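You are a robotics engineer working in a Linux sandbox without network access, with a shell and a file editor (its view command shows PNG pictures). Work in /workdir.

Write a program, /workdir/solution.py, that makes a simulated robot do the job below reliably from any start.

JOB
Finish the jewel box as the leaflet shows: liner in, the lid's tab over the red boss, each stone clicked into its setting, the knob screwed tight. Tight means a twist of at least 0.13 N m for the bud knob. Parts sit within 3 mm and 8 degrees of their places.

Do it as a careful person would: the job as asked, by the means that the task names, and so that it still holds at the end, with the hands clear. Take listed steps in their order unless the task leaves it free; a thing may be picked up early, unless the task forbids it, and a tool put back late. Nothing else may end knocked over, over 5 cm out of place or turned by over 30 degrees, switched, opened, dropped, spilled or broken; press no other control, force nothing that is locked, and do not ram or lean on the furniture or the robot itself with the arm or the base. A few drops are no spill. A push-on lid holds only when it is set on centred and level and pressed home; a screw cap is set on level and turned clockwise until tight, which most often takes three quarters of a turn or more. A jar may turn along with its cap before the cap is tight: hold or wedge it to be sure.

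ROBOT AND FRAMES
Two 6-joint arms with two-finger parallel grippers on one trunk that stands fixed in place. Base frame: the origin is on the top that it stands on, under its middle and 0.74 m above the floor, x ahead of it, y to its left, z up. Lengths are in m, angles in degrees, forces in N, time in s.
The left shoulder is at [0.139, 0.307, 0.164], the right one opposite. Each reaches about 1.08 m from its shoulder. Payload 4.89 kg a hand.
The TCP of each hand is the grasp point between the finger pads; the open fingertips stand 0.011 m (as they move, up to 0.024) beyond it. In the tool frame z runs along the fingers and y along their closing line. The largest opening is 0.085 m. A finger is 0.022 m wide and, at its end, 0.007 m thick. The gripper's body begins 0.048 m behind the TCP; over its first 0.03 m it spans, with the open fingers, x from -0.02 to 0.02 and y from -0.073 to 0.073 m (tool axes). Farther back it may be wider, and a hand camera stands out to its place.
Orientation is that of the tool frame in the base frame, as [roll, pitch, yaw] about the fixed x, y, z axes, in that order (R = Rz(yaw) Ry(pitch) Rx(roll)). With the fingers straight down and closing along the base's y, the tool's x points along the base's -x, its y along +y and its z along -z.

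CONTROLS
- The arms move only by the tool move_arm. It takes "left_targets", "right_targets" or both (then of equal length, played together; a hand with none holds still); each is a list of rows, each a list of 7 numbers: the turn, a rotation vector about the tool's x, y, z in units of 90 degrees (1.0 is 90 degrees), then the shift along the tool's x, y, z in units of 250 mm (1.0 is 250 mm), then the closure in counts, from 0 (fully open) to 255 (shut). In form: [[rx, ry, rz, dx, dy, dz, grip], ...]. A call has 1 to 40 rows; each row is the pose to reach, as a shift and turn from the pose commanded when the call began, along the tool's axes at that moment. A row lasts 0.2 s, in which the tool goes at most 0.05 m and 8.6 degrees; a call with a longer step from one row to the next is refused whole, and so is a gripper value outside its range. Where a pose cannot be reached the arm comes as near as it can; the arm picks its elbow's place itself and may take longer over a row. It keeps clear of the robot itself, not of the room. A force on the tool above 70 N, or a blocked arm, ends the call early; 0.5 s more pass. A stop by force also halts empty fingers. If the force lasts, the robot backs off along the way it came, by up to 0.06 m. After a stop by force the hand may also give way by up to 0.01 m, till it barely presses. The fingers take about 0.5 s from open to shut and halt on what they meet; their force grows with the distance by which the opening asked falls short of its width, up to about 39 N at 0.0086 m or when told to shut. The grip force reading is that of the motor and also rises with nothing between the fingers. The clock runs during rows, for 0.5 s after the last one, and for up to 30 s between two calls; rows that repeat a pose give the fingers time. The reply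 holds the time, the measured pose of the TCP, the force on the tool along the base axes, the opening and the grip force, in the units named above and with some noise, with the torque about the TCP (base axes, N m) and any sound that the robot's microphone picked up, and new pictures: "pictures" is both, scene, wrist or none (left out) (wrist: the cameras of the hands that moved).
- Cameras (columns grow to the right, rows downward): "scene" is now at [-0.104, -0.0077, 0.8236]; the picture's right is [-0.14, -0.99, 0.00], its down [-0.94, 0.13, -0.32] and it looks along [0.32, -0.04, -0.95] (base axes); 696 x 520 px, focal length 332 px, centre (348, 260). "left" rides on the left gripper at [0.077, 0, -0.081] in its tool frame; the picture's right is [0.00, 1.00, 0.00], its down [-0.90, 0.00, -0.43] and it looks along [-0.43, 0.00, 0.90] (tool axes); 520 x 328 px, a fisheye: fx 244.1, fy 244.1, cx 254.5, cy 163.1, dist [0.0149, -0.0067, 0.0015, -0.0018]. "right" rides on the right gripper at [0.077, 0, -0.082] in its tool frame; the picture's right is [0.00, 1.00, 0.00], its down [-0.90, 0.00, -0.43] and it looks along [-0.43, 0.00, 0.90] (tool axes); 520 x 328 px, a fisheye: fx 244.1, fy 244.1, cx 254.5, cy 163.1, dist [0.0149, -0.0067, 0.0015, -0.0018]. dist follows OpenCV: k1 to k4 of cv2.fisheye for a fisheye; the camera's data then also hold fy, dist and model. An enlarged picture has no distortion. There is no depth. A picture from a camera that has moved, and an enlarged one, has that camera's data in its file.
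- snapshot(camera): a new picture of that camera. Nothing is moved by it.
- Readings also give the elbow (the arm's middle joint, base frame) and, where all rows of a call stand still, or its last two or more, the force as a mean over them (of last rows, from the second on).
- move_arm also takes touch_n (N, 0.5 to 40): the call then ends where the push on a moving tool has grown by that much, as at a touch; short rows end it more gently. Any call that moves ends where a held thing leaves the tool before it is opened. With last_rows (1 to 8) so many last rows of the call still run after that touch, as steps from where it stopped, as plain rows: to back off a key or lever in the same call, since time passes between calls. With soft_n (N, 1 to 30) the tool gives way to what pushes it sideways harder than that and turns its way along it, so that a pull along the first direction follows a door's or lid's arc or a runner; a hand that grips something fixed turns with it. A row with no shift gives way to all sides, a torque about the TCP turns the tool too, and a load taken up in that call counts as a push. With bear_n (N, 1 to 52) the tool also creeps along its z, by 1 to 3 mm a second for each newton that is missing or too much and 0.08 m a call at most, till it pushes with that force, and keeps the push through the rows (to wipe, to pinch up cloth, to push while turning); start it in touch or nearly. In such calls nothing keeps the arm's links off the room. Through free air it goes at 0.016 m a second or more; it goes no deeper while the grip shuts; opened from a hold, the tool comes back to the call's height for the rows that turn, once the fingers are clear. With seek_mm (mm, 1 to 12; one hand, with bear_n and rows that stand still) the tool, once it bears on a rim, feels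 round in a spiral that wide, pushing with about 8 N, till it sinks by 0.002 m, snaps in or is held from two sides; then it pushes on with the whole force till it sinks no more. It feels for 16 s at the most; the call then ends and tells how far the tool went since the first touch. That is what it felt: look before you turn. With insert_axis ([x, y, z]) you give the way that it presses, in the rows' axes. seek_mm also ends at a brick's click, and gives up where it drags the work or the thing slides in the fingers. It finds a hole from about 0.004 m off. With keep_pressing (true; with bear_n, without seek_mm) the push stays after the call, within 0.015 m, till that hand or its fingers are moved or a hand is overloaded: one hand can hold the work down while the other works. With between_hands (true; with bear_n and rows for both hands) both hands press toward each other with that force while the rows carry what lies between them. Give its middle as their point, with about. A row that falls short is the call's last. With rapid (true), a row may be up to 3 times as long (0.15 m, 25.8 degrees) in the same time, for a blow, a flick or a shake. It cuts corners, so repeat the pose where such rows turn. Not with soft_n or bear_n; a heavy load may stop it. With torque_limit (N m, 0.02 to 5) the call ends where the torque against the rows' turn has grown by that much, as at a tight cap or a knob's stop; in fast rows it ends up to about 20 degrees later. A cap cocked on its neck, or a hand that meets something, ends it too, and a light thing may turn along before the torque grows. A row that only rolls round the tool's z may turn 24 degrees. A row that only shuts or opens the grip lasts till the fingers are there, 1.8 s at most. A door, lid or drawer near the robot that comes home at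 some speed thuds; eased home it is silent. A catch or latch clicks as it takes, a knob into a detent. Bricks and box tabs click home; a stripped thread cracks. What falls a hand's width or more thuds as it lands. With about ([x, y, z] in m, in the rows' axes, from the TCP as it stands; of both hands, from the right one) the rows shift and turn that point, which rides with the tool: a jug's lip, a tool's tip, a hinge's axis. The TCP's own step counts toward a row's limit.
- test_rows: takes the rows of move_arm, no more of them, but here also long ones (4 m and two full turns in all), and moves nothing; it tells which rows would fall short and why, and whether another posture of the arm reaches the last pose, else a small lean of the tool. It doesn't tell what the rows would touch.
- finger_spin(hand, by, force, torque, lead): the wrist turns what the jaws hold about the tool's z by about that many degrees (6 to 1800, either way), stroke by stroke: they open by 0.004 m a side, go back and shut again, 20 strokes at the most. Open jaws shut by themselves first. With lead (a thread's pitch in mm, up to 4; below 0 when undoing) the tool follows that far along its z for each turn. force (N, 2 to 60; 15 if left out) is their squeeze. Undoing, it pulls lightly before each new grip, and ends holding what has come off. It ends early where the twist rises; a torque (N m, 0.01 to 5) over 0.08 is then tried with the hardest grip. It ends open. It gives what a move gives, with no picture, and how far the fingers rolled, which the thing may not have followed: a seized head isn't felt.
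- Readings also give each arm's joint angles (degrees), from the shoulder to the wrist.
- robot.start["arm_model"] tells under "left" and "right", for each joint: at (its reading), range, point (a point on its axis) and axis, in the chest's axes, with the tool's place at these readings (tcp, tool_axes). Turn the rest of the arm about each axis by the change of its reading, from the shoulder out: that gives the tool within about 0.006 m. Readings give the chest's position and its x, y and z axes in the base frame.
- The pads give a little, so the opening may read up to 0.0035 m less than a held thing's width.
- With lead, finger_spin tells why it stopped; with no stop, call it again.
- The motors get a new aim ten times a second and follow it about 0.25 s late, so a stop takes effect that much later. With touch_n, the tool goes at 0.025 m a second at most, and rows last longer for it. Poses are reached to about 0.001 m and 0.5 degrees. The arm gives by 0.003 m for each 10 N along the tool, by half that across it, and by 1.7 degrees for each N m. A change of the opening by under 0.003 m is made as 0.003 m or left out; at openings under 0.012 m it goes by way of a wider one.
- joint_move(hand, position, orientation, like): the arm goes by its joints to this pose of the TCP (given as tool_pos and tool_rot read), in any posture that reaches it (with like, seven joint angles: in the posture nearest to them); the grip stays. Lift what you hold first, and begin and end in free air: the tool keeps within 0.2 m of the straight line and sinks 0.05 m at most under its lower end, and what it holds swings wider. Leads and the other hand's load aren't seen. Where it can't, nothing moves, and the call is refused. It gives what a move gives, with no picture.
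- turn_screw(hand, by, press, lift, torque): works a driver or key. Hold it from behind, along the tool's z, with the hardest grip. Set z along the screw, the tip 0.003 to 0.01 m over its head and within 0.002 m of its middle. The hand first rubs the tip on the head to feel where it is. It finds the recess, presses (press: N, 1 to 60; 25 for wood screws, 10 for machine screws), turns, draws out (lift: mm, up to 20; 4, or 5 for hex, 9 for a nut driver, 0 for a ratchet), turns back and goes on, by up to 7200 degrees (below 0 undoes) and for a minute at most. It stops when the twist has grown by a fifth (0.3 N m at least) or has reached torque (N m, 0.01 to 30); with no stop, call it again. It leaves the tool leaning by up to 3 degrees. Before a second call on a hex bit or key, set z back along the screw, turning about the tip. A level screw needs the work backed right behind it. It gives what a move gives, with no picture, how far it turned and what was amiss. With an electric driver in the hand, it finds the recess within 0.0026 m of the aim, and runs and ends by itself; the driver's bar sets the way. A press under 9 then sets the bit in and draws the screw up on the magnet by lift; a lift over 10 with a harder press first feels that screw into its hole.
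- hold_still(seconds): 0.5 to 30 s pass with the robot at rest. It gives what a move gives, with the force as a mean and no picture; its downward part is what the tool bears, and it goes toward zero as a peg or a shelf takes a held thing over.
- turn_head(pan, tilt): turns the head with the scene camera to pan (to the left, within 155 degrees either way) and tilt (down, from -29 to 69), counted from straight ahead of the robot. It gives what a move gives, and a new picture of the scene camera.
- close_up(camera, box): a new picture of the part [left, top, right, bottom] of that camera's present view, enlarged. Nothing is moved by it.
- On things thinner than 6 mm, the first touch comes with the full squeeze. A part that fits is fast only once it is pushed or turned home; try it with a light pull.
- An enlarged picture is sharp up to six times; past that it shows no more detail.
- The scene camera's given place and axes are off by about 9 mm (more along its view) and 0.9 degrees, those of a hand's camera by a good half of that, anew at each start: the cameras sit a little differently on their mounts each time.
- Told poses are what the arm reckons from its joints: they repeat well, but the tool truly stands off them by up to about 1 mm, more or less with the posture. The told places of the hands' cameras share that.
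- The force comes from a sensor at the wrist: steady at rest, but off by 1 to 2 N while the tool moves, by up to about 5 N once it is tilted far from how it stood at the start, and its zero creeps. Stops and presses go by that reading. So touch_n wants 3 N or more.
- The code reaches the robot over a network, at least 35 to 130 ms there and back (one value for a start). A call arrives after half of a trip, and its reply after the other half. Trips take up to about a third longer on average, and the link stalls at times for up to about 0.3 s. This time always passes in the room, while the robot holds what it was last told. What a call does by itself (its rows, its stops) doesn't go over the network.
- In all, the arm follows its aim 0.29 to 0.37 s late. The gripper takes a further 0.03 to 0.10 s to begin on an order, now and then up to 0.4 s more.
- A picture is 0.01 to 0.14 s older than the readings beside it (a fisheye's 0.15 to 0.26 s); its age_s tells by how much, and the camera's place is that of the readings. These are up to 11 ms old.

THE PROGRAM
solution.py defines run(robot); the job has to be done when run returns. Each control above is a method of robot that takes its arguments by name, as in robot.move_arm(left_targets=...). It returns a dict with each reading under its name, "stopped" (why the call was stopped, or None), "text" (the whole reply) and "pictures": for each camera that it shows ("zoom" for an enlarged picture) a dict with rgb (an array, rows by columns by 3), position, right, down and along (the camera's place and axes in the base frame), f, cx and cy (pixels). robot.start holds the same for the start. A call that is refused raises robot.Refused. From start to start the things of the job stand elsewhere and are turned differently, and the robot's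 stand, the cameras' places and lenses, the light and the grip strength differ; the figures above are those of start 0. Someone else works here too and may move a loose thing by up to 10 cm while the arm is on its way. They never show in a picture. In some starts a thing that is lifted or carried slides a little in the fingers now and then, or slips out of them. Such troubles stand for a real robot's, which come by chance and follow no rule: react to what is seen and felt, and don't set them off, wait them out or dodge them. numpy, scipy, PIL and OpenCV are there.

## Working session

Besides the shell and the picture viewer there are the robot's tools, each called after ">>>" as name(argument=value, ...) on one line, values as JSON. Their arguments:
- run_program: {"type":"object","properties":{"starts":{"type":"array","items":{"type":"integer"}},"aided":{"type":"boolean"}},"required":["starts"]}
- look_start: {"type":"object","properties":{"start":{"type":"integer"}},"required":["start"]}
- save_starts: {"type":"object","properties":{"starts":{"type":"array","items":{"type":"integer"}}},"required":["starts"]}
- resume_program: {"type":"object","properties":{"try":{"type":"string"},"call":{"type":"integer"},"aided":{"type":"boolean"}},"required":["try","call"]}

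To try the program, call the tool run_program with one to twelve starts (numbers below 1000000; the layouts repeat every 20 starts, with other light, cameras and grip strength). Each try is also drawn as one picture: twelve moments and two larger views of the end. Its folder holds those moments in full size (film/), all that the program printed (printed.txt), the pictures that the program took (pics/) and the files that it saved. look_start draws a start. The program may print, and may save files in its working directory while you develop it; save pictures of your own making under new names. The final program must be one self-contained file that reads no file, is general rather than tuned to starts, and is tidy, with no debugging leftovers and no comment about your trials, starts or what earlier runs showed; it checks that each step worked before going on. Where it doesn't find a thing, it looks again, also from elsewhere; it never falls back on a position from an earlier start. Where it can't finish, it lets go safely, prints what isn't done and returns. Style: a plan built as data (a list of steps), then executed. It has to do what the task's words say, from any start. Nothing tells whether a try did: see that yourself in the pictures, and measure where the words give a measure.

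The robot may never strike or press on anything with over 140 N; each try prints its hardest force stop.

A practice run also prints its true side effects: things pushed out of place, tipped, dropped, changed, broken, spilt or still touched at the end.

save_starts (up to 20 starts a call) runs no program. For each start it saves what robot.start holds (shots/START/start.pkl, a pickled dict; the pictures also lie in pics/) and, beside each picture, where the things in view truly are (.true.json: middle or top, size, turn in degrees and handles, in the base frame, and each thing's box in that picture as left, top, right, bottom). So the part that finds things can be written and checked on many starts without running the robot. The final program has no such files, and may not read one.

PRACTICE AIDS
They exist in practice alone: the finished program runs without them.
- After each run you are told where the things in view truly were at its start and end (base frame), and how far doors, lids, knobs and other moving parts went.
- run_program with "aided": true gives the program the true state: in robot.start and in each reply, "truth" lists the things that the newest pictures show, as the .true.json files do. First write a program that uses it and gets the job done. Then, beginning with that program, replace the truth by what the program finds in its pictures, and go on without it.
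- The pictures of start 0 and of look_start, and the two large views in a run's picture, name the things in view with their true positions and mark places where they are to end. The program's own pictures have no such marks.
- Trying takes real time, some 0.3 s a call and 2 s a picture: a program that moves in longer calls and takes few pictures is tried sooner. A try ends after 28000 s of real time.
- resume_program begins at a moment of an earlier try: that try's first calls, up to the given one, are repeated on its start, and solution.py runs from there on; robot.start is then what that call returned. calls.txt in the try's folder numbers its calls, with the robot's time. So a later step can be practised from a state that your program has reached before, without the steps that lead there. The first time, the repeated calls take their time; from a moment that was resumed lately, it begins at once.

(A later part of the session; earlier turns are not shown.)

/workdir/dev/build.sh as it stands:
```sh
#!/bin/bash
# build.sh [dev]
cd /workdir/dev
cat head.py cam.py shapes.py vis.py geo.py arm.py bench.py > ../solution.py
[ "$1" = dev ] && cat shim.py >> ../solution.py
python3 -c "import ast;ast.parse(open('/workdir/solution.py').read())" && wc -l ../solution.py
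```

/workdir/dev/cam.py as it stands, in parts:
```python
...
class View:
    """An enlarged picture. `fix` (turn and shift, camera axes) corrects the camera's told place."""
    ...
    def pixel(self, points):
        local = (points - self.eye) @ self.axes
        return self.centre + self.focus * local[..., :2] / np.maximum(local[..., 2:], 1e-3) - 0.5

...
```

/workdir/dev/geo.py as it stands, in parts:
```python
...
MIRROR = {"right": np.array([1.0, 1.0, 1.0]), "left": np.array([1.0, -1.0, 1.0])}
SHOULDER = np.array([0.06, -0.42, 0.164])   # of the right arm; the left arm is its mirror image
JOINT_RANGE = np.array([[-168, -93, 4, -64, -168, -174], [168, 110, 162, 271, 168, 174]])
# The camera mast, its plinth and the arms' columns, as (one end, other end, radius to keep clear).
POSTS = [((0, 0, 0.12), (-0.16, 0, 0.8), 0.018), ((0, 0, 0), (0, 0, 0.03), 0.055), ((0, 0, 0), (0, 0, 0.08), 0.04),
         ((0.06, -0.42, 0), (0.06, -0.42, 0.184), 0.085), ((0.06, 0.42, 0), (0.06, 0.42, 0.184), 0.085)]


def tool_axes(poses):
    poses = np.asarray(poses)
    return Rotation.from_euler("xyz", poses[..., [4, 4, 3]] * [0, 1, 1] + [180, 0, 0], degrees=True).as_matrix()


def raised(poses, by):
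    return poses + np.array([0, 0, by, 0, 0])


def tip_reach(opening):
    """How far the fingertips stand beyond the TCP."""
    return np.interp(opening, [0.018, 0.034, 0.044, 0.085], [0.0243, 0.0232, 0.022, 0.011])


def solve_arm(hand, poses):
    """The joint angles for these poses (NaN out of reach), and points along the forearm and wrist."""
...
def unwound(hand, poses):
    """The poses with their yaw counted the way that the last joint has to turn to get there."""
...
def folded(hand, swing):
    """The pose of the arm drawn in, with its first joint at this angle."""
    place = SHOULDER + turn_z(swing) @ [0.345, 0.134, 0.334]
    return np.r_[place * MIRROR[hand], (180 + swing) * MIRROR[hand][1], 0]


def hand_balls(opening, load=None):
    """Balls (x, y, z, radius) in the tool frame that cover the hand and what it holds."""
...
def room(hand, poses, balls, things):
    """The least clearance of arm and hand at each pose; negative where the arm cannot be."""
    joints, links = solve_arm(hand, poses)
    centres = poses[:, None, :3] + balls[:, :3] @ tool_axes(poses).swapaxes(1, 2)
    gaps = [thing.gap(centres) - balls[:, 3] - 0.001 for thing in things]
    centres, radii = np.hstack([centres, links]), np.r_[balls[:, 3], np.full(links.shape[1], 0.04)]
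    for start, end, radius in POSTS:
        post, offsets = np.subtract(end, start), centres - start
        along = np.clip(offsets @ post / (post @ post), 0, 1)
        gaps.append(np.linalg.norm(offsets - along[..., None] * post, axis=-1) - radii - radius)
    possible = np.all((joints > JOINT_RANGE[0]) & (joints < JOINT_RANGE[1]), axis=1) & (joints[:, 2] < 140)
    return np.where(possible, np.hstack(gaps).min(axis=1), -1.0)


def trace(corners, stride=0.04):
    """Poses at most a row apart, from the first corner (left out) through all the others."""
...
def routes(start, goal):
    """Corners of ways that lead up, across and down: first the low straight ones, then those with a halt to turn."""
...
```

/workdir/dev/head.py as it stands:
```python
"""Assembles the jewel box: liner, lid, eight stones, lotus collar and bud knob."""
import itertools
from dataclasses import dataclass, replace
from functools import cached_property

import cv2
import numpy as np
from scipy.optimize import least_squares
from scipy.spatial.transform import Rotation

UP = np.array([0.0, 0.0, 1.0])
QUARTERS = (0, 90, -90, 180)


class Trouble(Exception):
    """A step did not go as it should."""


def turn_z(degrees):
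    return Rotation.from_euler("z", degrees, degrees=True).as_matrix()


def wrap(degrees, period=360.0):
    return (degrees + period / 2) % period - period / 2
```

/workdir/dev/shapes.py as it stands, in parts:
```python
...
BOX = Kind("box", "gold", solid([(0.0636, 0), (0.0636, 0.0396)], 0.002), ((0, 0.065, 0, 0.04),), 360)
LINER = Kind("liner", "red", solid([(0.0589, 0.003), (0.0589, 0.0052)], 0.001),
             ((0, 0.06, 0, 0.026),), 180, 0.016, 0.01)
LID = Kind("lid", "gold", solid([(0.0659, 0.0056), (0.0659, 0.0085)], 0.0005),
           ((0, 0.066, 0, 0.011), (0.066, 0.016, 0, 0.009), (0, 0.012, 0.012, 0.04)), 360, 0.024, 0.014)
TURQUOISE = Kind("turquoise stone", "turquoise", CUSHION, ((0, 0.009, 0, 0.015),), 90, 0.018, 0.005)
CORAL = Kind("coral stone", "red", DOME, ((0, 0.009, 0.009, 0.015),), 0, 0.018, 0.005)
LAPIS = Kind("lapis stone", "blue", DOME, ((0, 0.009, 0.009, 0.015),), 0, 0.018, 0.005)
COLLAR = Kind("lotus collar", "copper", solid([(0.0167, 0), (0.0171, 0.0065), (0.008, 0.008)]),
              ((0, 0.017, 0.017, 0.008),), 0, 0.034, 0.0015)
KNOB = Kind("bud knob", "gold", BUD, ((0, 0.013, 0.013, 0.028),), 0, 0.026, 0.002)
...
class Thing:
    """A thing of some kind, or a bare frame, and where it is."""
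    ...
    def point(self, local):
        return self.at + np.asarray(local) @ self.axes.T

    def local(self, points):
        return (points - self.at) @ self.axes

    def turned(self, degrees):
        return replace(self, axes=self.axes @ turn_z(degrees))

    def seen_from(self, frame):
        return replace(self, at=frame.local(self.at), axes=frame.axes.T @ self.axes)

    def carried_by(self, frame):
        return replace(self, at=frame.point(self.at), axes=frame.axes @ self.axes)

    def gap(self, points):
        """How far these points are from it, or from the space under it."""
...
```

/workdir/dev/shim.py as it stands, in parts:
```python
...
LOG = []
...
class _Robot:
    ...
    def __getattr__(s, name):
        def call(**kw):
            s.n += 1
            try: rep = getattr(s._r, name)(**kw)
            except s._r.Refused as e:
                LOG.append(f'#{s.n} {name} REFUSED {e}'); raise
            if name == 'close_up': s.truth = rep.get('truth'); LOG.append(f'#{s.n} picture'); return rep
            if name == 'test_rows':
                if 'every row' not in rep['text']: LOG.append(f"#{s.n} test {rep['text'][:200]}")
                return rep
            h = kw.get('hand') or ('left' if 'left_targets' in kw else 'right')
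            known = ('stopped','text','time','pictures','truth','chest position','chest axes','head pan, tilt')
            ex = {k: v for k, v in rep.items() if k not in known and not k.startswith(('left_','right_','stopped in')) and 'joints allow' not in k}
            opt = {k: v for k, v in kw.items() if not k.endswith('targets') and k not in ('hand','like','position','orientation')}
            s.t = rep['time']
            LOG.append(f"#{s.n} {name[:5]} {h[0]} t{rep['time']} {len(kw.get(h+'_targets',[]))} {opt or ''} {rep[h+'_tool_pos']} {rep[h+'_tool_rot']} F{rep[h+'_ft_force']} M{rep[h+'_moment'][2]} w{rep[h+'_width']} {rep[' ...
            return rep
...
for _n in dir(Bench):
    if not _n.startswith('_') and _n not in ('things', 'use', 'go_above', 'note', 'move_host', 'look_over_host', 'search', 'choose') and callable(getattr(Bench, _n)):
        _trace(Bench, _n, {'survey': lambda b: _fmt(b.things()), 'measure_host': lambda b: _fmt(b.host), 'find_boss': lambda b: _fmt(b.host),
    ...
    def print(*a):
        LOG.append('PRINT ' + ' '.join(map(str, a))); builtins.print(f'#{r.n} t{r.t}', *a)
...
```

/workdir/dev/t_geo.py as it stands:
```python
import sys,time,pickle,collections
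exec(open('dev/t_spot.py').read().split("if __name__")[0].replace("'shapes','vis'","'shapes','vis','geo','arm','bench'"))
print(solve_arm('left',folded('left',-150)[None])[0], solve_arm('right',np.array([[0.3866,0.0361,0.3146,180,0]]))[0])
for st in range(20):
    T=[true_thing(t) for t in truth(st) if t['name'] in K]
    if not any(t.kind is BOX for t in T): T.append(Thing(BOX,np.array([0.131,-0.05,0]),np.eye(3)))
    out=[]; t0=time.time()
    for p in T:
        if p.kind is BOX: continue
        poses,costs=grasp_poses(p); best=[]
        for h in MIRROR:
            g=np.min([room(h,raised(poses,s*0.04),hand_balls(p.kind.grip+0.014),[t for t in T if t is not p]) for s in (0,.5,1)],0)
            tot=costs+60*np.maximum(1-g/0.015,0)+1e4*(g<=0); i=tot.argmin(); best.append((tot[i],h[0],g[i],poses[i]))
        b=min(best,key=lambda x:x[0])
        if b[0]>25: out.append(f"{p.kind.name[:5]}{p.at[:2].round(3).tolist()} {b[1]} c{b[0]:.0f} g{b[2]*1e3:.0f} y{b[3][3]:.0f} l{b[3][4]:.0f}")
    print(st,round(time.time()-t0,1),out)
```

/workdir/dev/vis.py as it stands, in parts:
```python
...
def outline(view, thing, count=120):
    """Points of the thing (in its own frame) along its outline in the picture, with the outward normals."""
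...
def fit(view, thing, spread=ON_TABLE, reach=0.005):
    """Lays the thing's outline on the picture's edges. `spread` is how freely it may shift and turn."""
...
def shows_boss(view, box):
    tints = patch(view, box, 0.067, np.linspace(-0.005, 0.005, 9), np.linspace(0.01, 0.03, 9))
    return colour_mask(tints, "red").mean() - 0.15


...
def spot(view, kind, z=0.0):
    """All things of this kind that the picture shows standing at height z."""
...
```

```bash
cd /workdir/dev; cp arm.py bench.py geo.py old/; python3 - <<'E'
s=open('geo.py').read()
s=s.replace('''JOINT_RANGE = np.array([[-168, -93, 4, -64, -168, -174], [168, 110, 162, 271, 168, 174]])
# The camera mast, its plinth and the arms' columns, as (one end, other end, radius to keep clear).
POSTS = [((0, 0, 0.12), (-0.16, 0, 0.8), 0.018), ((0, 0, 0), (0, 0, 0.03), 0.055), ((0, 0, 0), (0, 0, 0.08), 0.04),
         ((0.06, -0.42, 0), (0.06, -0.42, 0.184), 0.085), ((0.06, 0.42, 0), (0.06, 0.42, 0.184), 0.085)]
''','''JOINT_RANGE = np.array([[-168, -93, 4, -64, -168, -171], [168, 110, 140, 271, 168, 171]])
# The camera mast, its plinth, and the arms' columns and feet, as (one end, other end, radius to keep clear).
POSTS = [((0, 0, 0.12), (-0.16, 0, 0.8), 0.018), ((0, 0, 0), (0, 0, 0.03), 0.055), ((0, 0, 0), (0, 0, 0.08), 0.04),
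         *[((0.06, y, 0), (0.06, y, 0.18), 0.093) for y in (0.42, -0.42)],
         *[((0.06, y, 0.035), (0.06, y, 0.06), 0.107) for y in (0.42, -0.42)]]
''')
s=s.replace('''def raised(poses, by):
    return poses + np.array([0, 0, by, 0, 0])
''','''def raised(poses, by):
    """The poses higher up; a leaning hand also draws back, away from what made it lean."""
    yaw, lean = np.radians(poses[..., 3]), poses[..., 4]
    back = 0.7 * np.clip(by, 0, 0.04) * np.sign(lean) * (np.abs(lean) > 5)
    return poses + np.stack([back * np.cos(yaw), back * np.sin(yaw), by + 0 * yaw, 0 * yaw, 0 * yaw], axis=-1)
''')
s=s.replace(" & (joints[:, 2] < 140)","")
open('geo.py','w').write(s)
E
cat > arm.py <<'E'

# ---------------------------------------------------------------- one arm

NEAR, WIDE = [130, 10, 380, 260], [110, 0, 400, 240]    # parts of a hand camera's picture
# Poses of the right hand from which the table is seen from four sides and two heights.
CALIBRATION = np.array([(0.21, 0.10, 0.11, 110, 0), (0.15, 0.10, 0.19, 200, 0),
                        (0.15, 0.18, 0.11, 290, 0), (0.21, 0.18, 0.19, 380, 0)])


class Arm:
    def __init__(self, robot, hand):
        self.robot, self.hand, self.reply = robot, hand, robot.start
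        self.aim = self.pose    # the pose last commanded; rows count from it
        self.opening = 0.085    # as asked of the fingers
        self.load = None        # the held thing, in the tool frame
        self.heard = ""
        self.mount = None       # the camera's told place in the tool frame
        self.fix = None         # how the camera truly sits there

    def read(self, name):
        return self.reply[f"{self.hand}_{name}"]

    @property
    def tool(self):
        axes = Rotation.from_euler("xyz", self.read("tool_rot"), degrees=True).as_matrix()
        return Thing(None, np.array(self.read("tool_pos")), axes)

    @property
    def pose(self):
        _, lean, yaw = self.read("tool_rot")
        return np.r_[self.read("tool_pos"), yaw, lean]

    @property
    def held(self):
        return self.load.carried_by(self.tool)

    def rows(self, poses):
        """The argument of move_arm that takes this hand through the poses."""
        axes = tool_axes(self.aim)
        turns = Rotation.from_matrix(axes.T @ tool_axes(poses)).as_rotvec() / (np.pi / 2)
        closure = np.interp(self.opening, [0, 0.018, 0.032, 0.052, 0.0852], [255, 200, 160, 100, 0]).round()
        rows = np.c_[turns, (poses[:, :3] - self.aim[:3]) @ axes / 0.25, np.full(len(poses), closure)]
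        return {f"{self.hand}_targets": rows.tolist()}

    def send(self, poses, **options):
        """Runs these poses as rows and tells whether the hand got to the last one."""
        self.reply = self.robot.move_arm(**self.rows(poses), **options)
        self.heard += self.reply.get("heard", "")
        arrived = not self.reply["stopped"] and np.linalg.norm((self.pose - poses[-1])[:3]) < 0.005
        self.aim = poses[-1] if arrived else self.pose
        if self.load and self.read("width") < self.load.kind.grip - 0.004:
            raise Trouble(f"the {self.load.kind.name} slipped out of the fingers")
        return arrived

    def stay(self, rows=2, **options):
        self.send(np.array([self.aim] * rows), **options)

    def move(self, *corners):
        poses = trace(unwound(self.hand, [self.aim, *corners]))
        for first in range(0, len(poses), 20):
            if not self.send(poses[first:first + 20]):
                raise Trouble(f"the {self.hand} hand was stopped on its way")

    def lower(self, *corners, touch=4):
        """Feels its way down along these corners and tells whether it met nothing."""
        return self.send(trace(unwound(self.hand, [self.aim, *corners]), 0.005), touch_n=touch)

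    def press(self, force, **options):
        """Pushes down with this force, and gives the height of the TCP while it does."""
        self.stay(5, bear_n=force, **options)
        pressed = self.pose
        self.aim = raised(pressed, -0.0003 * force)
        self.move(pressed)
        return pressed[2]

    def grip(self, opening):
        self.opening = opening
        self.stay()

    def let_go(self):
        self.load = None
        if self.opening == 0:
            self.grip(max(self.read("width"), 0.018) + 0.01)

    def rise(self):
        """Draws the hand up into free air. There a move by the joints makes the aim exact again."""
        self.move(raised(self.aim, 0.05))
        self.jump(self.aim)

    def travel(self, goal, things, opening=None, then=None):
        """Goes to the goal by a clear way, if there is one and it can go straight on to `then`; tells if it did."""
        if opening and not self.load:
            self.opening = opening
        balls = hand_balls(self.load.kind.grip if self.load else self.opening, self.load)
        start, goal, last = unwound(self.hand, [self.aim, goal, goal if then is None else then])
        ends = room(self.hand, np.array([start, goal]), balls, []), room(self.hand, goal[None], balls, things)
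        least = max(min(0.01, *ends[0], *ends[1]) - 0.002, -0.01)
        clear = (corners for corners in routes(start, goal)
                 if room(self.hand, trace(corners[1:], 0.01), balls, things).min() >= least)
        for corners in itertools.islice(clear, 3):
            poses = trace(corners + [last])
            if "every row is in reach" in self.robot.test_rows(**self.rows(poses[::-(len(poses) // 40 + 1)][::-1]))["text"]:
                self.move(*corners[1:])
                return True
        return False

    def jump(self, pose):
        """Goes to the pose by the joints."""
        joints = np.insert(solve_arm(self.hand, pose[None])[0], 2, 0)
        self.reply = self.robot.joint_move(hand=self.hand, position=pose[:3].tolist(), like=joints.tolist(),
                                           orientation=[180, float(pose[4]), float(wrap(pose[3]))])
        self.aim = pose
        if np.linalg.norm((self.pose - pose)[:3]) > 0.005:
            self.aim = self.pose
            raise Trouble(f"the {self.hand} arm could not swing round")

    def park(self):
        """Draws the arm in and swings it round its column, out of the other arm's way."""
        if self.aim[2] < 0.15:
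            self.move(raised(self.aim, 0.16 - self.aim[2]))
        for swing in (min(self.read("joint angles")[0], 10), -70, -150):
            self.jump(folded(self.hand, swing))

    def unpark(self):
        for swing in (-70, 10):
            self.jump(folded(self.hand, swing))

    def picture(self, box):
        self.stay()
        return self.robot.close_up(camera=self.hand, box=box)["pictures"]["zoom"]

    def look(self, box=NEAR):
        """A view whose place is counted from the TCP's reading, so that the two agree."""
        picture = self.picture(box)
        return View(self.hand, dict(picture, position=self.tool.point(self.mount)), self.fix)

    def calibrate(self, other_views):
        """Finds how the hand camera sits; gives the fixes for it and for the cameras of the other views."""
        side = MIRROR[self.hand][1]
        poses, views, mounts = CALIBRATION * [1, side, 1, side, 1], [], []
        for pose in poses:
            if not self.travel(pose, [], 0.085):
                raise Trouble("the hand cannot look round the table")
            views.append(View(self.hand, self.picture(WIDE)))
            mounts.append(self.tool.local(views[-1].eye))
        fixes = calibrate(views + other_views, poses.mean(axis=0))
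        self.mount, self.fix = np.mean(mounts, axis=0), fixes[self.hand]
        return fixes

E
cat > bench.py <<'E'

# ---------------------------------------------------------------- the work

@dataclass(frozen=True)
class Step:
    kind: Kind
    seat: tuple         # where the part's underside ends up, in the frame of the box or, once that is on, of the lid
    entry: float        # how far above its seat it meets the rim or the stud
    press: float        # N
    turn: float = 0.0
    clicks: bool = False
    thread: float = 0.0     # how far it is screwed down from there

    def target(self, host):
        return Thing(self.kind, np.array(self.seat), turn_z(self.turn)).carried_by(host)


MAKESHIFT = 100     # the least cost of a grip that only serves to bring a part out into the open


def grasp_poses(part):
    """Ways to grip the part, and their costs."""
    kind, poses, costs = part.kind, [], []
    slants = [(0, 0)] + [(lean, np.sign(lean) * shift) for lean in (14, -14, 25, -25) for shift in (0.005, 0, -0.005)]
    for turn, (lean, shift) in itertools.product(range(-180, 180, 15), slants):
        askew = abs(wrap(turn, kind.repeats)) if kind in (TURQUOISE, LINER) else 0
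        if kind is LINER and askew:
            continue
        pose = np.array([0, 0, 0, turn + (part.yaw if kind.repeats else 0), lean])
        tips = max(kind.tips, 0.0015 + (0.011 * np.sign(lean) - shift) * np.sin(np.radians(lean)))
        pose[:3] = part.at + tips * UP - tool_axes(pose) @ [shift, 0, tip_reach(kind.grip)]
        poses.append(pose)
        costs.append((MAKESHIFT + abs(lean) + askew + 4000 * (tips - kind.tips) if lean or askew else 0)
                     + (abs(turn) / 2 if kind is LID else 0))
    return np.array(poses), np.array(costs)


def poses_to_put(load, target, turns):
    """Poses of the tool that bring its load onto the target, turned by each of these angles."""
    poses = []
    for turn in turns:
        axes = target.turned(turn).axes @ load.axes.T
        _, lean, yaw = Rotation.from_matrix(axes).as_euler("xyz", degrees=True)
        poses.append(np.r_[target.at - axes @ load.at, yaw, lean])
    return np.array(poses)


def apart(one, other):
    return np.linalg.norm(one.at - other.at)


class Bench:
    """What lies on the table, and the work on it. One arm works while the other is parked."""

    def __init__(self, robot):
        self.robot = robot
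        self.arms = [Arm(robot, "left"), Arm(robot, "right")]
        self.arm = None         # the arm at work
        self.scene_fix = None
        self.host = None        # the box and, once that is on, the lid
        self.loose = []
        self.mistaken = []      # what the scene camera seemed to show, but a hand camera did not find
        self.done = []

    def things(self, apart_from=None):
        on_lid = [step.target(self.host) for step in self.done if not step.kind.large]
        return [thing for thing in [self.host, *on_lid, *self.loose] if thing and thing is not apart_from]

    # -- getting about

    def use(self, arm, scene_views=()):
        if arm is not self.arm:
            if self.arm:
                self.arm.park()
            self.arm = arm
            if arm:
                arm.unpark()
        if arm and (arm.fix is None or scene_views):
            self.scene_fix = arm.calibrate(list(scene_views)).get("scene", self.scene_fix)

    def go_above(self, poses, costs, height, opening=None, things=None, wanted=0.015):
        """Takes a hand to this height above the best of the poses, and gives that pose's index."""
        things = self.things() if things is None else things
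        load, options = self.arm and self.arm.load, []
        for arm in [self.arm] if load else self.arms:
            balls = hand_balls(load.kind.grip if load else opening, load)
            gaps = np.min([room(arm.hand, raised(poses, share * height), balls, things) for share in (0, 0.5, 1)], axis=0)
            yaws = unwound(arm.hand, np.vstack([arm.aim, poses]))[:, 3]
            effort = np.abs(yaws[1:] - yaws[0]) / 15 if arm is self.arm else 30
            totals = costs + effort + 60 * np.maximum(1 - gaps / wanted, 0)
            options += [(totals[index], index, arm) for index in np.flatnonzero(gaps > 0)]
        for _, index, arm in sorted(options, key=lambda option: option[0])[:40]:
            self.use(arm)
            if arm.travel(raised(poses[index], height), self.things(), opening, then=poses[index]):
                return index
        raise Trouble("no hand can get there")

    # -- finding things

    def note(self, views, doubted=()):
        """Adds the things on the table that these views show to those known."""
        kinds = {step.kind for step in PLAN[len(self.done):]} | (set() if self.host else {BOX})
        seen = [thing for view in views for kind in kinds for thing in spot(view, kind)
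                if not any(other.kind is kind and apart(other, thing) < 0.01 for other in doubted)]
        for thing in sorted(seen, key=lambda thing: (-thing.kind.half, -thing.clarity)):
            if all(known.gap(thing.at) > thing.kind.half / 2 for known in self.things()):
                if thing.kind is not BOX:
                    self.loose.append(thing)
                elif not self.host:
                    self.host = thing

    def survey(self):
        """Finds the things anew in enlarged pictures of the scene camera, with both arms out of its sight."""
        self.use(None)
        whole, pictures = View("scene", self.robot.start["pictures"]["scene"]), []
        for ys in ((-0.05, 0.46), (-0.46, 0.05)):
            corners = whole.pixel(np.array(list(itertools.product((-0.14, 0.38), ys, [0]))))
            box = np.clip([corners.min(axis=0), corners.max(axis=0)], 0, whole.size).astype(int).ravel()
            pictures.append(self.robot.close_up(camera="scene", box=box.tolist())["pictures"]["zoom"])
        if self.scene_fix is None:
            self.use(self.arms[0], [View("scene", picture) for picture in pictures])
        views = [View("scene", picture, self.scene_fix) for picture in pictures]
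        if self.host:
            seen = [thing for view in views for thing in spot(view, self.host.kind, self.host.at[2])]
            if seen and min(apart(thing, self.host) for thing in seen) > 0.012:
                self.move_host(min(seen, key=lambda thing: apart(thing, self.host)))
        self.loose = []
        self.note(views, self.mistaken)

    def search(self, found):
        """Looks over the table with the hand cameras until `found` gives something."""
        for y, x in itertools.product((0.0, 0.14, 0.28, -0.14, -0.28), (0.1, 0.22, -0.03)):
            if found():
                break
            poses = np.array([(x + 0.05 * np.cos(np.radians(around)), y + 0.05 * np.sin(np.radians(around)), 0.15,
                               around + turn, 0) for around in range(0, 360, 30) for turn in (0, 180)])
            with suppress(Trouble):
                self.go_above(poses, 0, 0, 0.085)
                self.note([self.arm.look(WIDE)])
        return found()

    def move_host(self, seen):
        self.host = seen.turned(90 * round(wrap(self.host.yaw - seen.yaw) / 90))

    def look_over_host(self, turns=QUARTERS, ahead=-0.033):
        yaws = self.host.yaw + np.array(turns)
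        poses = np.array([[*(self.host.at[:2] + turn_z(yaw)[:2, 0] * ahead), 0.125, yaw, 0] for yaw in yaws])
        self.go_above(poses, np.abs(wrap(yaws)) / 6, 0, 0.085)
        return self.arm.look()

    def measure_host(self):
        """Measures the box or the lid with the camera right over it, where no side wall blurs the outline."""
        for _ in range(3):
            view, before = self.look_over_host(), self.host
            seen = max([fit(view, before), *spot(view, before.kind, before.at[2])], key=lambda thing: thing.clarity)
            if seen.clarity < 0.25:
                break
            self.move_host(seen)
            if apart(seen, before) < 0.008:
                return view
        raise Trouble(f"the {self.host.kind.name} is not where it was")

    def find_boss(self):
        """Turns the box's frame so that its x points to the red boss."""
        *visible, hidden = sorted(QUARTERS, key=lambda turn: abs(wrap(self.host.yaw + turn)))
        showing = (turn for turn in visible
                   if shows_boss(self.look_over_host([turn], ahead=0.03), self.host.turned(turn)) > 0)
        self.host = self.host.turned(next(showing, hidden))

    def choose(self, kind, attempt):
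        def candidates():
            return sorted((thing for thing in self.loose if thing.kind is kind), key=lambda thing: -thing.clarity)

        if not candidates():
            self.survey()
        if not self.search(candidates):
            raise Trouble(f"no {kind.name} is to be seen")
        return candidates()[attempt % len(candidates())]

    # -- handling parts

    def measure_part(self, part):
        """Finds the part again in a picture of the hand that hovers over it."""
        view = self.arm.look()
        self.loose.remove(part)
        seen = fit(view, part, reach=0.003)
        for other in sorted(spot(view, part.kind, part.at[2]), key=lambda thing: apart(thing, part))[:1]:
            if seen.clarity < 0.4 or apart(other, part) < part.kind.half and other.clarity > seen.clarity:
                seen = other
        if seen.clarity < 0.4:
            self.mistaken.append(part)
            raise Trouble(f"the {part.kind.name} is not where it was")
        self.loose = [thing for thing in self.loose if apart(thing, seen) > 0.012] + [seen]
        return seen

    def pick(self, part):
        """Grips the part; tells whether it is held the way that it can be fitted."""
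        kind, seen_at = part.kind, None
        for _ in range(5):
            poses, costs = grasp_poses(part)
            best = self.go_above(poses, costs, 0.07 if kind.large else 0.04, kind.grip + 0.014, self.things(part))
            if seen_at is not None and np.linalg.norm(self.arm.aim[:3] - seen_at) < 0.006:
                break
            part, seen_at = self.measure_part(part), self.arm.aim[:3]
        arm = self.arm
        if not arm.lower(poses[best]):
            raise Trouble(f"the fingers met something beside the {kind.name}")
        arm.grip(0)
        if abs(arm.read("width") - kind.grip) > 0.004:
            raise Trouble(f"the fingers did not get the {kind.name}")
        self.loose.remove(part)
        arm.load = part.seen_from(arm.tool)
        arm.load = fit(arm.look(), arm.held).seen_from(arm.tool)
        return costs[best] < MAKESHIFT

    def set_down(self):
        """Puts the load on a free place in the open, and lets go."""
        arm, half = self.arm, self.arm.load.kind.half
        spots = np.array(list(itertools.product(np.arange(0.1, 0.3 - 1.4 * half, 0.02), np.arange(-0.26, 0.25, 0.02), [0])))
        spots = spots[np.min([thing.gap(spots) for thing in self.things()], axis=0) > half + 0.01]
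        held, turns = arm.held, np.arange(0, 360, 45)
        poses = np.vstack([poses_to_put(arm.load, replace(held, at=spot), turns) for spot in spots])
        best = self.go_above(poses, 50 * np.linalg.norm(poses[:, :2] - arm.aim[:2], axis=1), 0.03, wanted=0.03)
        arm.lower(poses[best], raised(poses[best], -0.015))
        self.loose.append(Thing(held.kind, arm.held.at * [1, 1, 0], turn_z(arm.held.yaw), 1.0))
        arm.let_go()
        arm.rise()

    def check_load(self, view):
        held = self.arm.held
        seen = fit(view, held)
        if apart(seen, held) > 0.0012 or seen.clarity < 0.5 * held.clarity:
            raise Trouble(f"the {held.kind.name} slid in the fingers")
        self.arm.load = seen.seen_from(self.arm.tool)

    def go_over_seat(self, step):
        """Takes the load above its seat, and gives the pose of the tool in which it is seated."""
        if step.kind.repeats:
            turns = np.arange(0, 360, step.kind.repeats)
        else:
            turns = np.array(QUARTERS) + self.arm.held.yaw - self.arm.pose[3]
        poses = poses_to_put(self.arm.load, step.target(self.host), turns)
        return poses[self.go_above(poses, 0, step.entry + 0.02, things=[])]

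    def put_in(self, step):
        arm = self.arm
        if step.kind.large:
            self.go_over_seat(step)
            self.check_load(arm.look())
        else:
            self.check_load(self.measure_host())
        seated = self.go_over_seat(step)
        arm.heard = ""
        arm.lower(raised(seated, -0.003), touch=3)
        if not self.press_home(step, seated[2]):
            raise Trouble(f"the {step.kind.name} did not go home")
        if step.thread:
            self.screw_tight(seated[2] - step.thread)
        arm.let_go()
        arm.rise()

    def press_home(self, step, height):
        """Presses the load until it is down at this height of the TCP and, if it is to, has clicked."""
        arm = self.arm
        if not -0.004 < arm.pose[2] - height < step.entry + 0.003:
            return False
        proud = arm.press(step.press) - height
        if proud > 0.002 and not arm.heard:
            proud = arm.press(step.press, seek_mm=3) - height
        if step.clicks and not arm.heard:
            arm.press(2.4 * step.press)
        return bool(arm.heard) if step.clicks else abs(proud) < 0.002

    def screw_tight(self, height):
        arm = self.arm
        arm.load = None
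        for _ in range(8):
            arm.reply = self.robot.finger_spin(hand=arm.hand, by=1800, force=30, torque=0.2, lead=1.0)
            arm.aim = arm.pose
            if arm.reply["stopped"]:
                break

    def free_hand(self):
        arm = self.arm
        if arm and arm.load and arm.read("width") > 0.003:
            self.set_down()
        elif arm:
            arm.let_go()

    def attempt(self, step, number):
        if number or not self.host:
            self.free_hand()
            self.survey()
            if step.kind.large:
                if not self.search(lambda: self.host):
                    raise Trouble("the box is not to be seen")
                self.measure_host()
                self.find_boss()
        if not self.pick(self.choose(step.kind, number)):
            self.set_down()
            if not self.pick(self.loose[-1]):
                raise Trouble(f"there is no room to grip the {step.kind.name} upright")
        self.put_in(step)
        if step.kind is LID:
            self.host = step.target(self.host)
        self.done.append(step)
        with suppress(Trouble):
            self.measure_host()

    def do(self, step):
        for number in range(6):
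            try:
                return self.attempt(step, number)
            except (Trouble, self.robot.Refused) as trouble:
                print(f"{step.kind.name}: {trouble}")
        raise Trouble(f"the {step.kind.name} could not be fitted")


PLAN = [
    Step(LINER, (0, 0, 0.004), entry=0.036, press=6, turn=90),
    Step(LID, (0, 0, 0.034), entry=0.007, press=15),
    *[Step(TURQUOISE, (x, y, 0.01), entry=0.004, press=20, clicks=True) for x in (0.045, -0.045) for y in (0.045, -0.045)],
    *[Step(CORAL, (x, 0, 0.01), entry=0.004, press=20, clicks=True) for x in (0.045, -0.045)],
    *[Step(LAPIS, (0, y, 0.01), entry=0.004, press=20, clicks=True) for y in (0.045, -0.045)],
    Step(COLLAR, (0, 0, 0.023), entry=0.017, press=6),
    Step(KNOB, (0, 0, 0.0366), entry=0.004, press=4, thread=0.0056),
]


def run(robot):
    bench = Bench(robot)
    try:
        for arm in reversed(bench.arms):
            arm.park()
        for step in PLAN:
            bench.do(step)
    except (Trouble, robot.Refused) as trouble:
        print(f"Stopped: {trouble}. Not done:", ", ".join(step.kind.name for step in PLAN[len(bench.done):]))
    with suppress(Trouble, robot.Refused):
        bench.free_hand()
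        bench.use(None)
E
sed -i 's/^import itertools$/import itertools\nfrom contextlib import suppress/' head.py
python3 - <<'E'
s=open('shim.py').read()
s=s.replace("'search', 'choose')","'search', 'choose', 'attempt', 'go_over_seat')")
s=s.replace("""{rep['stopped'] or ''} {ex or ''}")""","""{(rep['stopped'] or '').split('): ')[-1][:70]} {ex or ''}")""")
s=s.replace("'head pan, tilt')","'head pan, tilt','stops so far')")
s+='''
_send = Arm.send
def _send2(self, poses, **o):
    try: return _send(self, poses, **o)
    finally: LOG[-1] += f" e{((self.pose - poses[-1])[:3]*1e3).round(1).tolist()}"
Arm.send = _send2
'''
open('shim.py','w').write(s)
E
./build.sh dev; cd ..; python3 dev/t_geo.py
```

```text
1055 ../solution.py
[[-150.          -15.04475197   80.06068362   65.01593165   90.
    -0.        ]] [[40.57484048  7.27384463 86.96578122 94.23962585 90.         40.57484048]]
0 0.8 ['lotus[-0.019, 0.149] r c10340 g-70 y-180 l0', 'turqu[0.095, 0.307] r c164 g7 y298 l14', 'coral[0.073, 0.163] r c10340 g-70 y-180 l0', 'coral[0.249, 0.238] r c10340 g-70 y-180 l0', 'lapis[0.156, 0.179] r c10340 g-70 y-180 l0', 'lapis[0.16, 0.343] r c10340 g-70 y-180 l0', 'bud k[0.066, 0.21] r c10340 g-70 y-180 l0']
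1 0.8 ['lotus[-0.041, 0.094] r c10340 g-70 y-180 l0', 'coral[0.282, 0.101] r c10340 g-70 y-180 l0', 'coral[0.118, 0.196] r c10340 g-70 y-180 l0', 'lapis[0.18, 0.181] r c10340 g-70 y-180 l0', 'lapis[0.163, 0.375] r c10340 g-70 y-180 l0', 'bud k[0.081, 0.251] r c10340 g-70 y-180 l0']
2 0.7 ['lotus[0.016, 0.179] r c10340 g-70 y-180 l0', 'coral[0.2, 0.239] r c10340 g-70 y-180 l0', 'lapis[0.226, 0.168] r c10340 g-70 y-180 l0', 'lapis[0.258, 0.261] r c10340 g-70 y-180 l0', 'bud k[0.008, 0.257] r c10340 g-70 y-180 l0']
3 0.8 ['lotus[0.073, 0.056] r c10340 g-70 y-180 l0', 'turqu[0.142, 0.281] r c47 g3 y-82 l0', 'coral[0.286, 0.127] r c10340 g-70 y-180 l0', 'coral[0.17, 0.173] r c10340 g-70 y-180 l0', 'lapis[0.221, 0.225] r c10340 g-70 y-180 l0', 'lapis[0.105, 0.26] r c10340 g-70 y-180 l0', 'bud k[0.001, 0.258] r c10340 g-70 y-180 l0']
4 0.7 ['lid[0.007, -0.273] l c30 g18 y81 l0', 'lotus[0.138, 0.057] r c10340 g-70 y-180 l0', 'coral[0.209, 0.121] r c10340 g-70 y-180 l0', 'coral[0.111, 0.139] r c10340 g-70 y-180 l0', 'lapis[0.28, 0.172] r c10340 g-70 y-180 l0', 'lapis[0.145, 0.239] r c10340 g-70 y-180 l0', 'bud k[-0.023, 0.128] r c10340 g-70 y-180 l0']
5 0.8 ['lotus[0.094, 0.16] r c10340 g-70 y-180 l0', 'coral[0.14, 0.214] r c10340 g-70 y-180 l0', 'coral[0.259, 0.302] r c10340 g-70 y-180 l0', 'lapis[0.218, 0.292] r c10340 g-70 y-180 l0', 'lapis[0.171, 0.283] r c10340 g-70 y-180 l0', 'bud k[0.038, 0.294] r c10340 g-70 y-180 l0']
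6 0.8 ['lid[0.024, -0.268] l c38 g17 y73 l0', 'lotus[0.078, 0.083] r c10340 g-70 y-180 l0', 'turqu[0.014, 0.147] r c58 g0 y-44 l0', 'coral[0.085, 0.177] r c10340 g-70 y-180 l0', 'coral[0.152, 0.201] r c10340 g-70 y-180 l0', 'lapis[0.105, 0.282] r c10340 g-70 y-180 l0', 'lapis[0.248, 0.28] r c10340 g-70 y-180 l0', 'bud k[0.09, 0.223] r c10340 g-70 y-180 l0']
7 0.8 ['lotus[0.083, 0.251] r c10340 g-70 y-180 l0', 'coral[0.255, 0.232] r c10340 g-70 y-180 l0', 'coral[0.218, 0.238] r c10340 g-70 y-180 l0', 'lapis[0.157, 0.15] r c10340 g-70 y-180 l0', 'lapis[0.177, 0.277] r c10340 g-70 y-180 l0', 'bud k[-0.012, 0.301] r c10340 g-70 y-180 l0']
8 0.8 ['lotus[-0.041, 0.106] r c10340 g-70 y-180 l0', 'turqu[0.033, 0.095] r c114 g22 y37 l14', 'coral[0.134, 0.076] r c10340 g-70 y-180 l0', 'coral[0.028, 0.17] r c10340 g-70 y-180 l0', 'lapis[0.289, 0.215] r c10340 g-70 y-180 l0', 'lapis[0.226, 0.275] r c10340 g-70 y-180 l0', 'bud k[0.023, 0.245] r c10340 g-70 y-180 l0']
9 0.8 ['lid[0.024, -0.144] l c40 g5 y16 l0', 'lotus[0.09, 0.179] r c10340 g-70 y-180 l0', 'turqu[0.055, 0.29] r c153 g5 y237 l14', 'coral[0.275, 0.153] r c10340 g-70 y-180 l0', 'coral[0.166, 0.282] r c10340 g-70 y-180 l0', 'lapis[0.294, 0.215] r c10340 g-70 y-180 l0', 'lapis[0.271, 0.33] r c10340 g-70 y-180 l0', 'bud k[-0.045, 0.318] r c10340 g-70 y-180 l0']
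10 0.8 ['lotus[0.093, 0.099] r c10340 g-70 y-180 l0', 'turqu[0.105, 0.293] r c59 g0 y-69 l0', 'coral[0.185, 0.167] r c10340 g-70 y-180 l0', 'coral[0.041, 0.159] r c10340 g-70 y-180 l0', 'lapis[0.159, 0.278] r c10340 g-70 y-180 l0', 'lapis[0.294, 0.247] r c10340 g-70 y-180 l0', 'bud k[-0.006, 0.227] r c10340 g-70 y-180 l0']
11 0.8 ['lid[0.026, -0.277] l c51 g14 y93 l0', 'lotus[0.057, 0.141] r c10340 g-70 y-180 l0', 'coral[0.272, 0.163] r c10340 g-70 y-180 l0', 'coral[0.192, 0.169] r c10340 g-70 y-180 l0', 'lapis[0.279, 0.114] r c10340 g-70 y-180 l0', 'lapis[0.238, 0.299] r c10340 g-70 y-180 l0', 'bud k[0.076, 0.216] r c10340 g-70 y-180 l0']
12 0.8 ['lotus[0.088, 0.094] r c10340 g-70 y-180 l0', 'turqu[0.026, 0.075] r c130 g17 y-107 l-25', 'coral[0.247, 0.18] r c10340 g-70 y-180 l0', 'coral[0.035, 0.141] r c10340 g-70 y-180 l0', 'lapis[0.154, 0.158] r c10340 g-70 y-180 l0', 'lapis[0.159, 0.277] r c10340 g-70 y-180 l0', 'bud k[0.066, 0.193] r c10340 g-70 y-180 l0']
13 0.8 ['lotus[0.002, 0.161] r c10340 g-70 y-180 l0', 'coral[0.14, 0.108] r c10340 g-70 y-180 l0', 'coral[0.028, 0.245] r c10340 g-70 y-180 l0', 'lapis[0.221, 0.147] r c10340 g-70 y-180 l0', 'lapis[0.2, 0.339] r c10340 g-70 y-180 l0', 'bud k[-0.012, 0.096] r c10340 g-70 y-180 l0']
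14 0.8 ['lid[0.009, -0.156] l c32 g7 y30 l0', 'lotus[0.054, 0.193] r c10340 g-70 y-180 l0', 'turqu[0.005, 0.138] r c114 g18 y-33 l-14', 'coral[0.113, 0.159] r c10340 g-70 y-180 l0', 'coral[0.273, 0.34] r c10340 g-70 y-180 l0', 'lapis[0.171, 0.339] r c10340 g-70 y-180 l0', 'lapis[0.115, 0.324] r c10340 g-70 y-180 l0', 'bud k[-0.022, 0.315] r c10340 g-70 y-180 l0']
15 0.7 ['lotus[-0.036, 0.122] r c10340 g-70 y-180 l0', 'turqu[0.012, 0.123] r c114 g15 y-11 l14', 'coral[0.263, 0.146] r c10340 g-70 y-180 l0', 'coral[0.046, 0.218] r c10340 g-70 y-180 l0', 'lapis[0.214, 0.161] r c10340 g-70 y-180 l0', 'lapis[0.222, 0.328] r c10340 g-70 y-180 l0', 'bud k[0.0, 0.237] r c10340 g-70 y-180 l0']
16 0.9 ['lotus[0.014, 0.12] r c10340 g-70 y-180 l0', 'turqu[0.096, 0.06] r c45 g4 y-2 l0', 'coral[0.169, 0.148] r c10340 g-70 y-180 l0', 'coral[0.13, 0.133] r c10340 g-70 y-180 l0', 'lapis[0.237, 0.188] r c10340 g-70 y-180 l0', 'lapis[0.153, 0.329] r c10340 g-70 y-180 l0', 'bud k[-0.007, 0.258] r c10340 g-70 y-180 l0']
17 0.8 ['lotus[0.14, 0.109] r c10340 g-70 y-180 l0', 'coral[0.091, 0.279] r c10340 g-70 y-180 l0', 'coral[0.04, 0.228] r c10340 g-70 y-180 l0', 'lapis[0.241, 0.291] r c10340 g-70 y-180 l0', 'lapis[0.222, 0.228] r c10340 g-70 y-180 l0', 'bud k[-0.041, 0.222] r c10340 g-70 y-180 l0']
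18 0.8 ['lotus[0.086, 0.299] r c10340 g-70 y-180 l0', 'coral[0.244, 0.237] r c10340 g-70 y-180 l0', 'coral[0.01, 0.202] r c10340 g-70 y-180 l0', 'lapis[0.294, 0.327] r c10340 g-70 y-180 l0', 'lapis[0.197, 0.363] r c10340 g-70 y-180 l0', 'bud k[-0.066, 0.232] r c10340 g-70 y-180 l0']
19 0.9 ['lotus[0.054, 0.15] r c10340 g-70 y-180 l0', 'coral[0.295, 0.126] r c10340 g-70 y-180 l0', 'coral[0.147, 0.144] r c10340 g-70 y-180 l0', 'lapis[0.227, 0.253] r c10340 g-70 y-180 l0', 'lapis[0.268, 0.191] r c10340 g-70 y-180 l0', 'bud k[0.034, 0.266] r c10340 g-70 y-180 l0']
```

```bash
cd /workdir; sed -i 's/pose = np.array(\[0, 0, 0, turn + (part.yaw if kind.repeats else 0), lean\])/pose = np.array([0.0, 0.0, 0.0, turn + (part.yaw if kind.repeats else 0), lean])/' dev/bench.py; dev/build.sh dev; python3 dev/t_geo.py | grep -v '\[\]'
```

```text
1055 ../solution.py
[[-150.          -15.04475197   80.06068362   65.01593165   90.
    -0.        ]] [[40.57484048  7.27384463 86.96578122 94.23962585 90.         40.57484048]]
0 0.9 ['lotus[-0.019, 0.149] r c120 g16 y-180 l-14', 'turqu[0.095, 0.307] r c164 g7 y298 l14', 'lapis[0.16, 0.343] r c115 g15 y-45 l14']
1 0.8 ['lotus[-0.041, 0.094] r c135 g16 y-120 l-25', 'lapis[0.163, 0.375] r c166 g2 y-30 l14']
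3 0.8 ['lotus[0.073, 0.056] r c27 g8 y60 l0', 'turqu[0.142, 0.281] r c47 g3 y-82 l0']
4 0.7 ['lid[0.007, -0.273] l c30 g18 y81 l0', 'bud k[-0.023, 0.128] r c118 g19 y-150 l-14']
5 0.8 ['bud k[0.038, 0.294] r c127 g18 y-105 l14']
6 0.8 ['lid[0.024, -0.268] l c38 g17 y73 l0', 'turqu[0.014, 0.147] r c58 g0 y-44 l0']
7 0.8 ['bud k[-0.012, 0.301] r c49 g3 y-135 l0']
8 0.8 ['lotus[-0.041, 0.106] r c125 g16 y-90 l-14', 'turqu[0.033, 0.095] r c114 g22 y37 l14']
9 0.8 ['lid[0.024, -0.144] l c40 g5 y16 l0', 'turqu[0.055, 0.29] r c153 g5 y237 l14']
10 0.8 ['turqu[0.105, 0.293] r c59 g0 y-69 l0']
11 0.8 ['lid[0.026, -0.277] l c51 g14 y93 l0']
12 0.8 ['turqu[0.026, 0.075] r c130 g17 y-107 l-25', 'coral[0.035, 0.141] r c29 g8 y-135 l0']
13 0.8 ['lotus[0.002, 0.161] r c28 g8 y-180 l0', 'bud k[-0.012, 0.096] r c127 g15 y-135 l-14']
14 0.8 ['lid[0.009, -0.156] l c32 g7 y30 l0', 'turqu[0.005, 0.138] r c114 g18 y-33 l-14', 'lapis[0.171, 0.339] r c49 g3 y-45 l0', 'lapis[0.115, 0.324] r c165 g3 y-60 l14', 'bud k[-0.022, 0.315] r c123 g18 y-135 l14']
15 0.8 ['lotus[-0.036, 0.122] r c129 g15 y-45 l-14', 'turqu[0.012, 0.123] r c114 g15 y-11 l14']
16 0.9 ['lotus[0.014, 0.12] r c120 g19 y-180 l-14', 'turqu[0.096, 0.06] r c45 g4 y-2 l0', 'lapis[0.153, 0.329] r c114 g16 y-45 l14']
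18 0.9 ['lotus[0.086, 0.299] r c129 g16 y-75 l14']
```

>>> run_program(starts=[2,1], aided=true)

```text
start 2: the program ran to its end; ended at 590 s after 396 calls; force stops 0; side effects: none; picture: runs/022_start2/film.png
truly, at the start (base frame, m): velvet liner middle [0.194, -0.228, 0.013], turned 89.0 degrees; jewel box lid middle [0.0, -0.184, 0.02], turned 101.0 degrees; lotus collar middle [0.016, 0.179, 0.004], turned 93.0 degrees; square turquoise stone middle [0.235, 0.052, 0.007], turned 101.0 degrees; square turquoise stone middle [0.124, 0.14, 0.007], turned 132.0 degrees; square turquoise stone middle [0.15, 0.205, 0.007], turned 106.0 degrees; square turquoise stone middle [0.097, 0.223, 0.007], turned 156.0 degrees; round coral stone middle [0.2, 0.239, 0.008], turned 41.0 degrees; round lapis stone middle [0.226, 0.168, 0.008], turned 81.0 degrees; round lapis stone middle [0.258, 0.261, 0.008], turned 70.0 degrees; bud knob middle [0.008, 0.257, 0.014], turned 53.0 degrees
truly, at the end (base frame, m): velvet liner middle [0.131, 0.001, 0.017], turned 90.0 degrees; jewel box lid middle [0.139, 0.001, 0.054], turned 90.0 degrees; lotus collar middle [0.131, 0.002, 0.061], turned 93.0 degrees; square turquoise stone middle [0.086, 0.046, 0.052], turned 90.0 degrees; square turquoise stone middle [0.086, -0.044, 0.052], turned 90.0 degrees; square turquoise stone middle [0.176, -0.044, 0.052], turned 90.0 degrees; square turquoise stone middle [0.176, 0.046, 0.052], turned 179.0 degrees; round coral stone middle [0.086, 0.001, 0.052], turned 42.0 degrees; round coral stone middle [0.176, 0.001, 0.052], turned -159.0 degrees; round lapis stone middle [0.131, 0.046, 0.052], turned 80.0 degrees; round lapis stone middle [0.131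, -0.044, 0.052], turned 70.0 degrees; bud knob middle [0.131, 0.001, 0.079], turned 103.0 degrees
calls 396 time 589.6 cpu 8

start 1: the program ran to its end; ended at 587 s after 408 calls; force stops 0; side effects: none; picture: runs/022_start1/film.png
truly, at the start (base frame, m): velvet liner middle [0.218, -0.179, 0.013], turned 53.0 degrees; jewel box lid middle [0.027, -0.201, 0.02], turned 87.0 degrees; lotus collar middle [-0.041, 0.094, 0.004], turned 71.0 degrees; square turquoise stone middle [0.127, 0.121, 0.007], turned 55.0 degrees; square turquoise stone middle [0.246, 0.058, 0.007], turned 141.0 degrees; square turquoise stone middle [0.271, 0.146, 0.007], turned 91.0 degrees; square turquoise stone middle [0.248, 0.357, 0.007], turned 120.0 degrees; round coral stone middle [0.282, 0.101, 0.008], turned 45.0 degrees; round coral stone middle [0.118, 0.196, 0.008], turned 133.0 degrees; round lapis stone middle [0.18, 0.181, 0.008], turned 96.0 degrees; round lapis stone middle [0.163, 0.375, 0.008], turned 116.0 degrees; bud knob middle [0.081, 0.251, 0.014], turned 89.0 degrees; jewel box middle [0.131, 0.0, 0.02], turned 90.0 degrees
truly, at the end (base frame, m): velvet liner middle [0.131, 0.002, 0.017], turned 89.0 degrees; jewel box lid middle [0.138, 0.001, 0.054], turned 89.0 degrees; lotus collar middle [0.13, 0.002, 0.061], turned 112.0 degrees; square turquoise stone middle [0.084, -0.043, 0.052], turned 89.0 degrees; square turquoise stone middle [0.174, -0.044, 0.052], turned -91.0 degrees; square turquoise stone middle [0.086, 0.047, 0.052], turned 179.0 degrees; square turquoise stone middle [0.176, 0.046, 0.052], turned -92.0 degrees; round coral stone middle [0.085, 0.002, 0.052], turned 45.0 degrees; round coral stone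 middle [0.175, 0.001, 0.052], turned 133.0 degrees; round lapis stone middle [0.129, -0.044, 0.052], turned 96.0 degrees; round lapis stone middle [0.131, 0.046, 0.052], turned 145.0 degrees; bud knob middle [0.13, 0.001, 0.079], turned 104.0 degrees
calls 408 time 587.3 cpu 8
```

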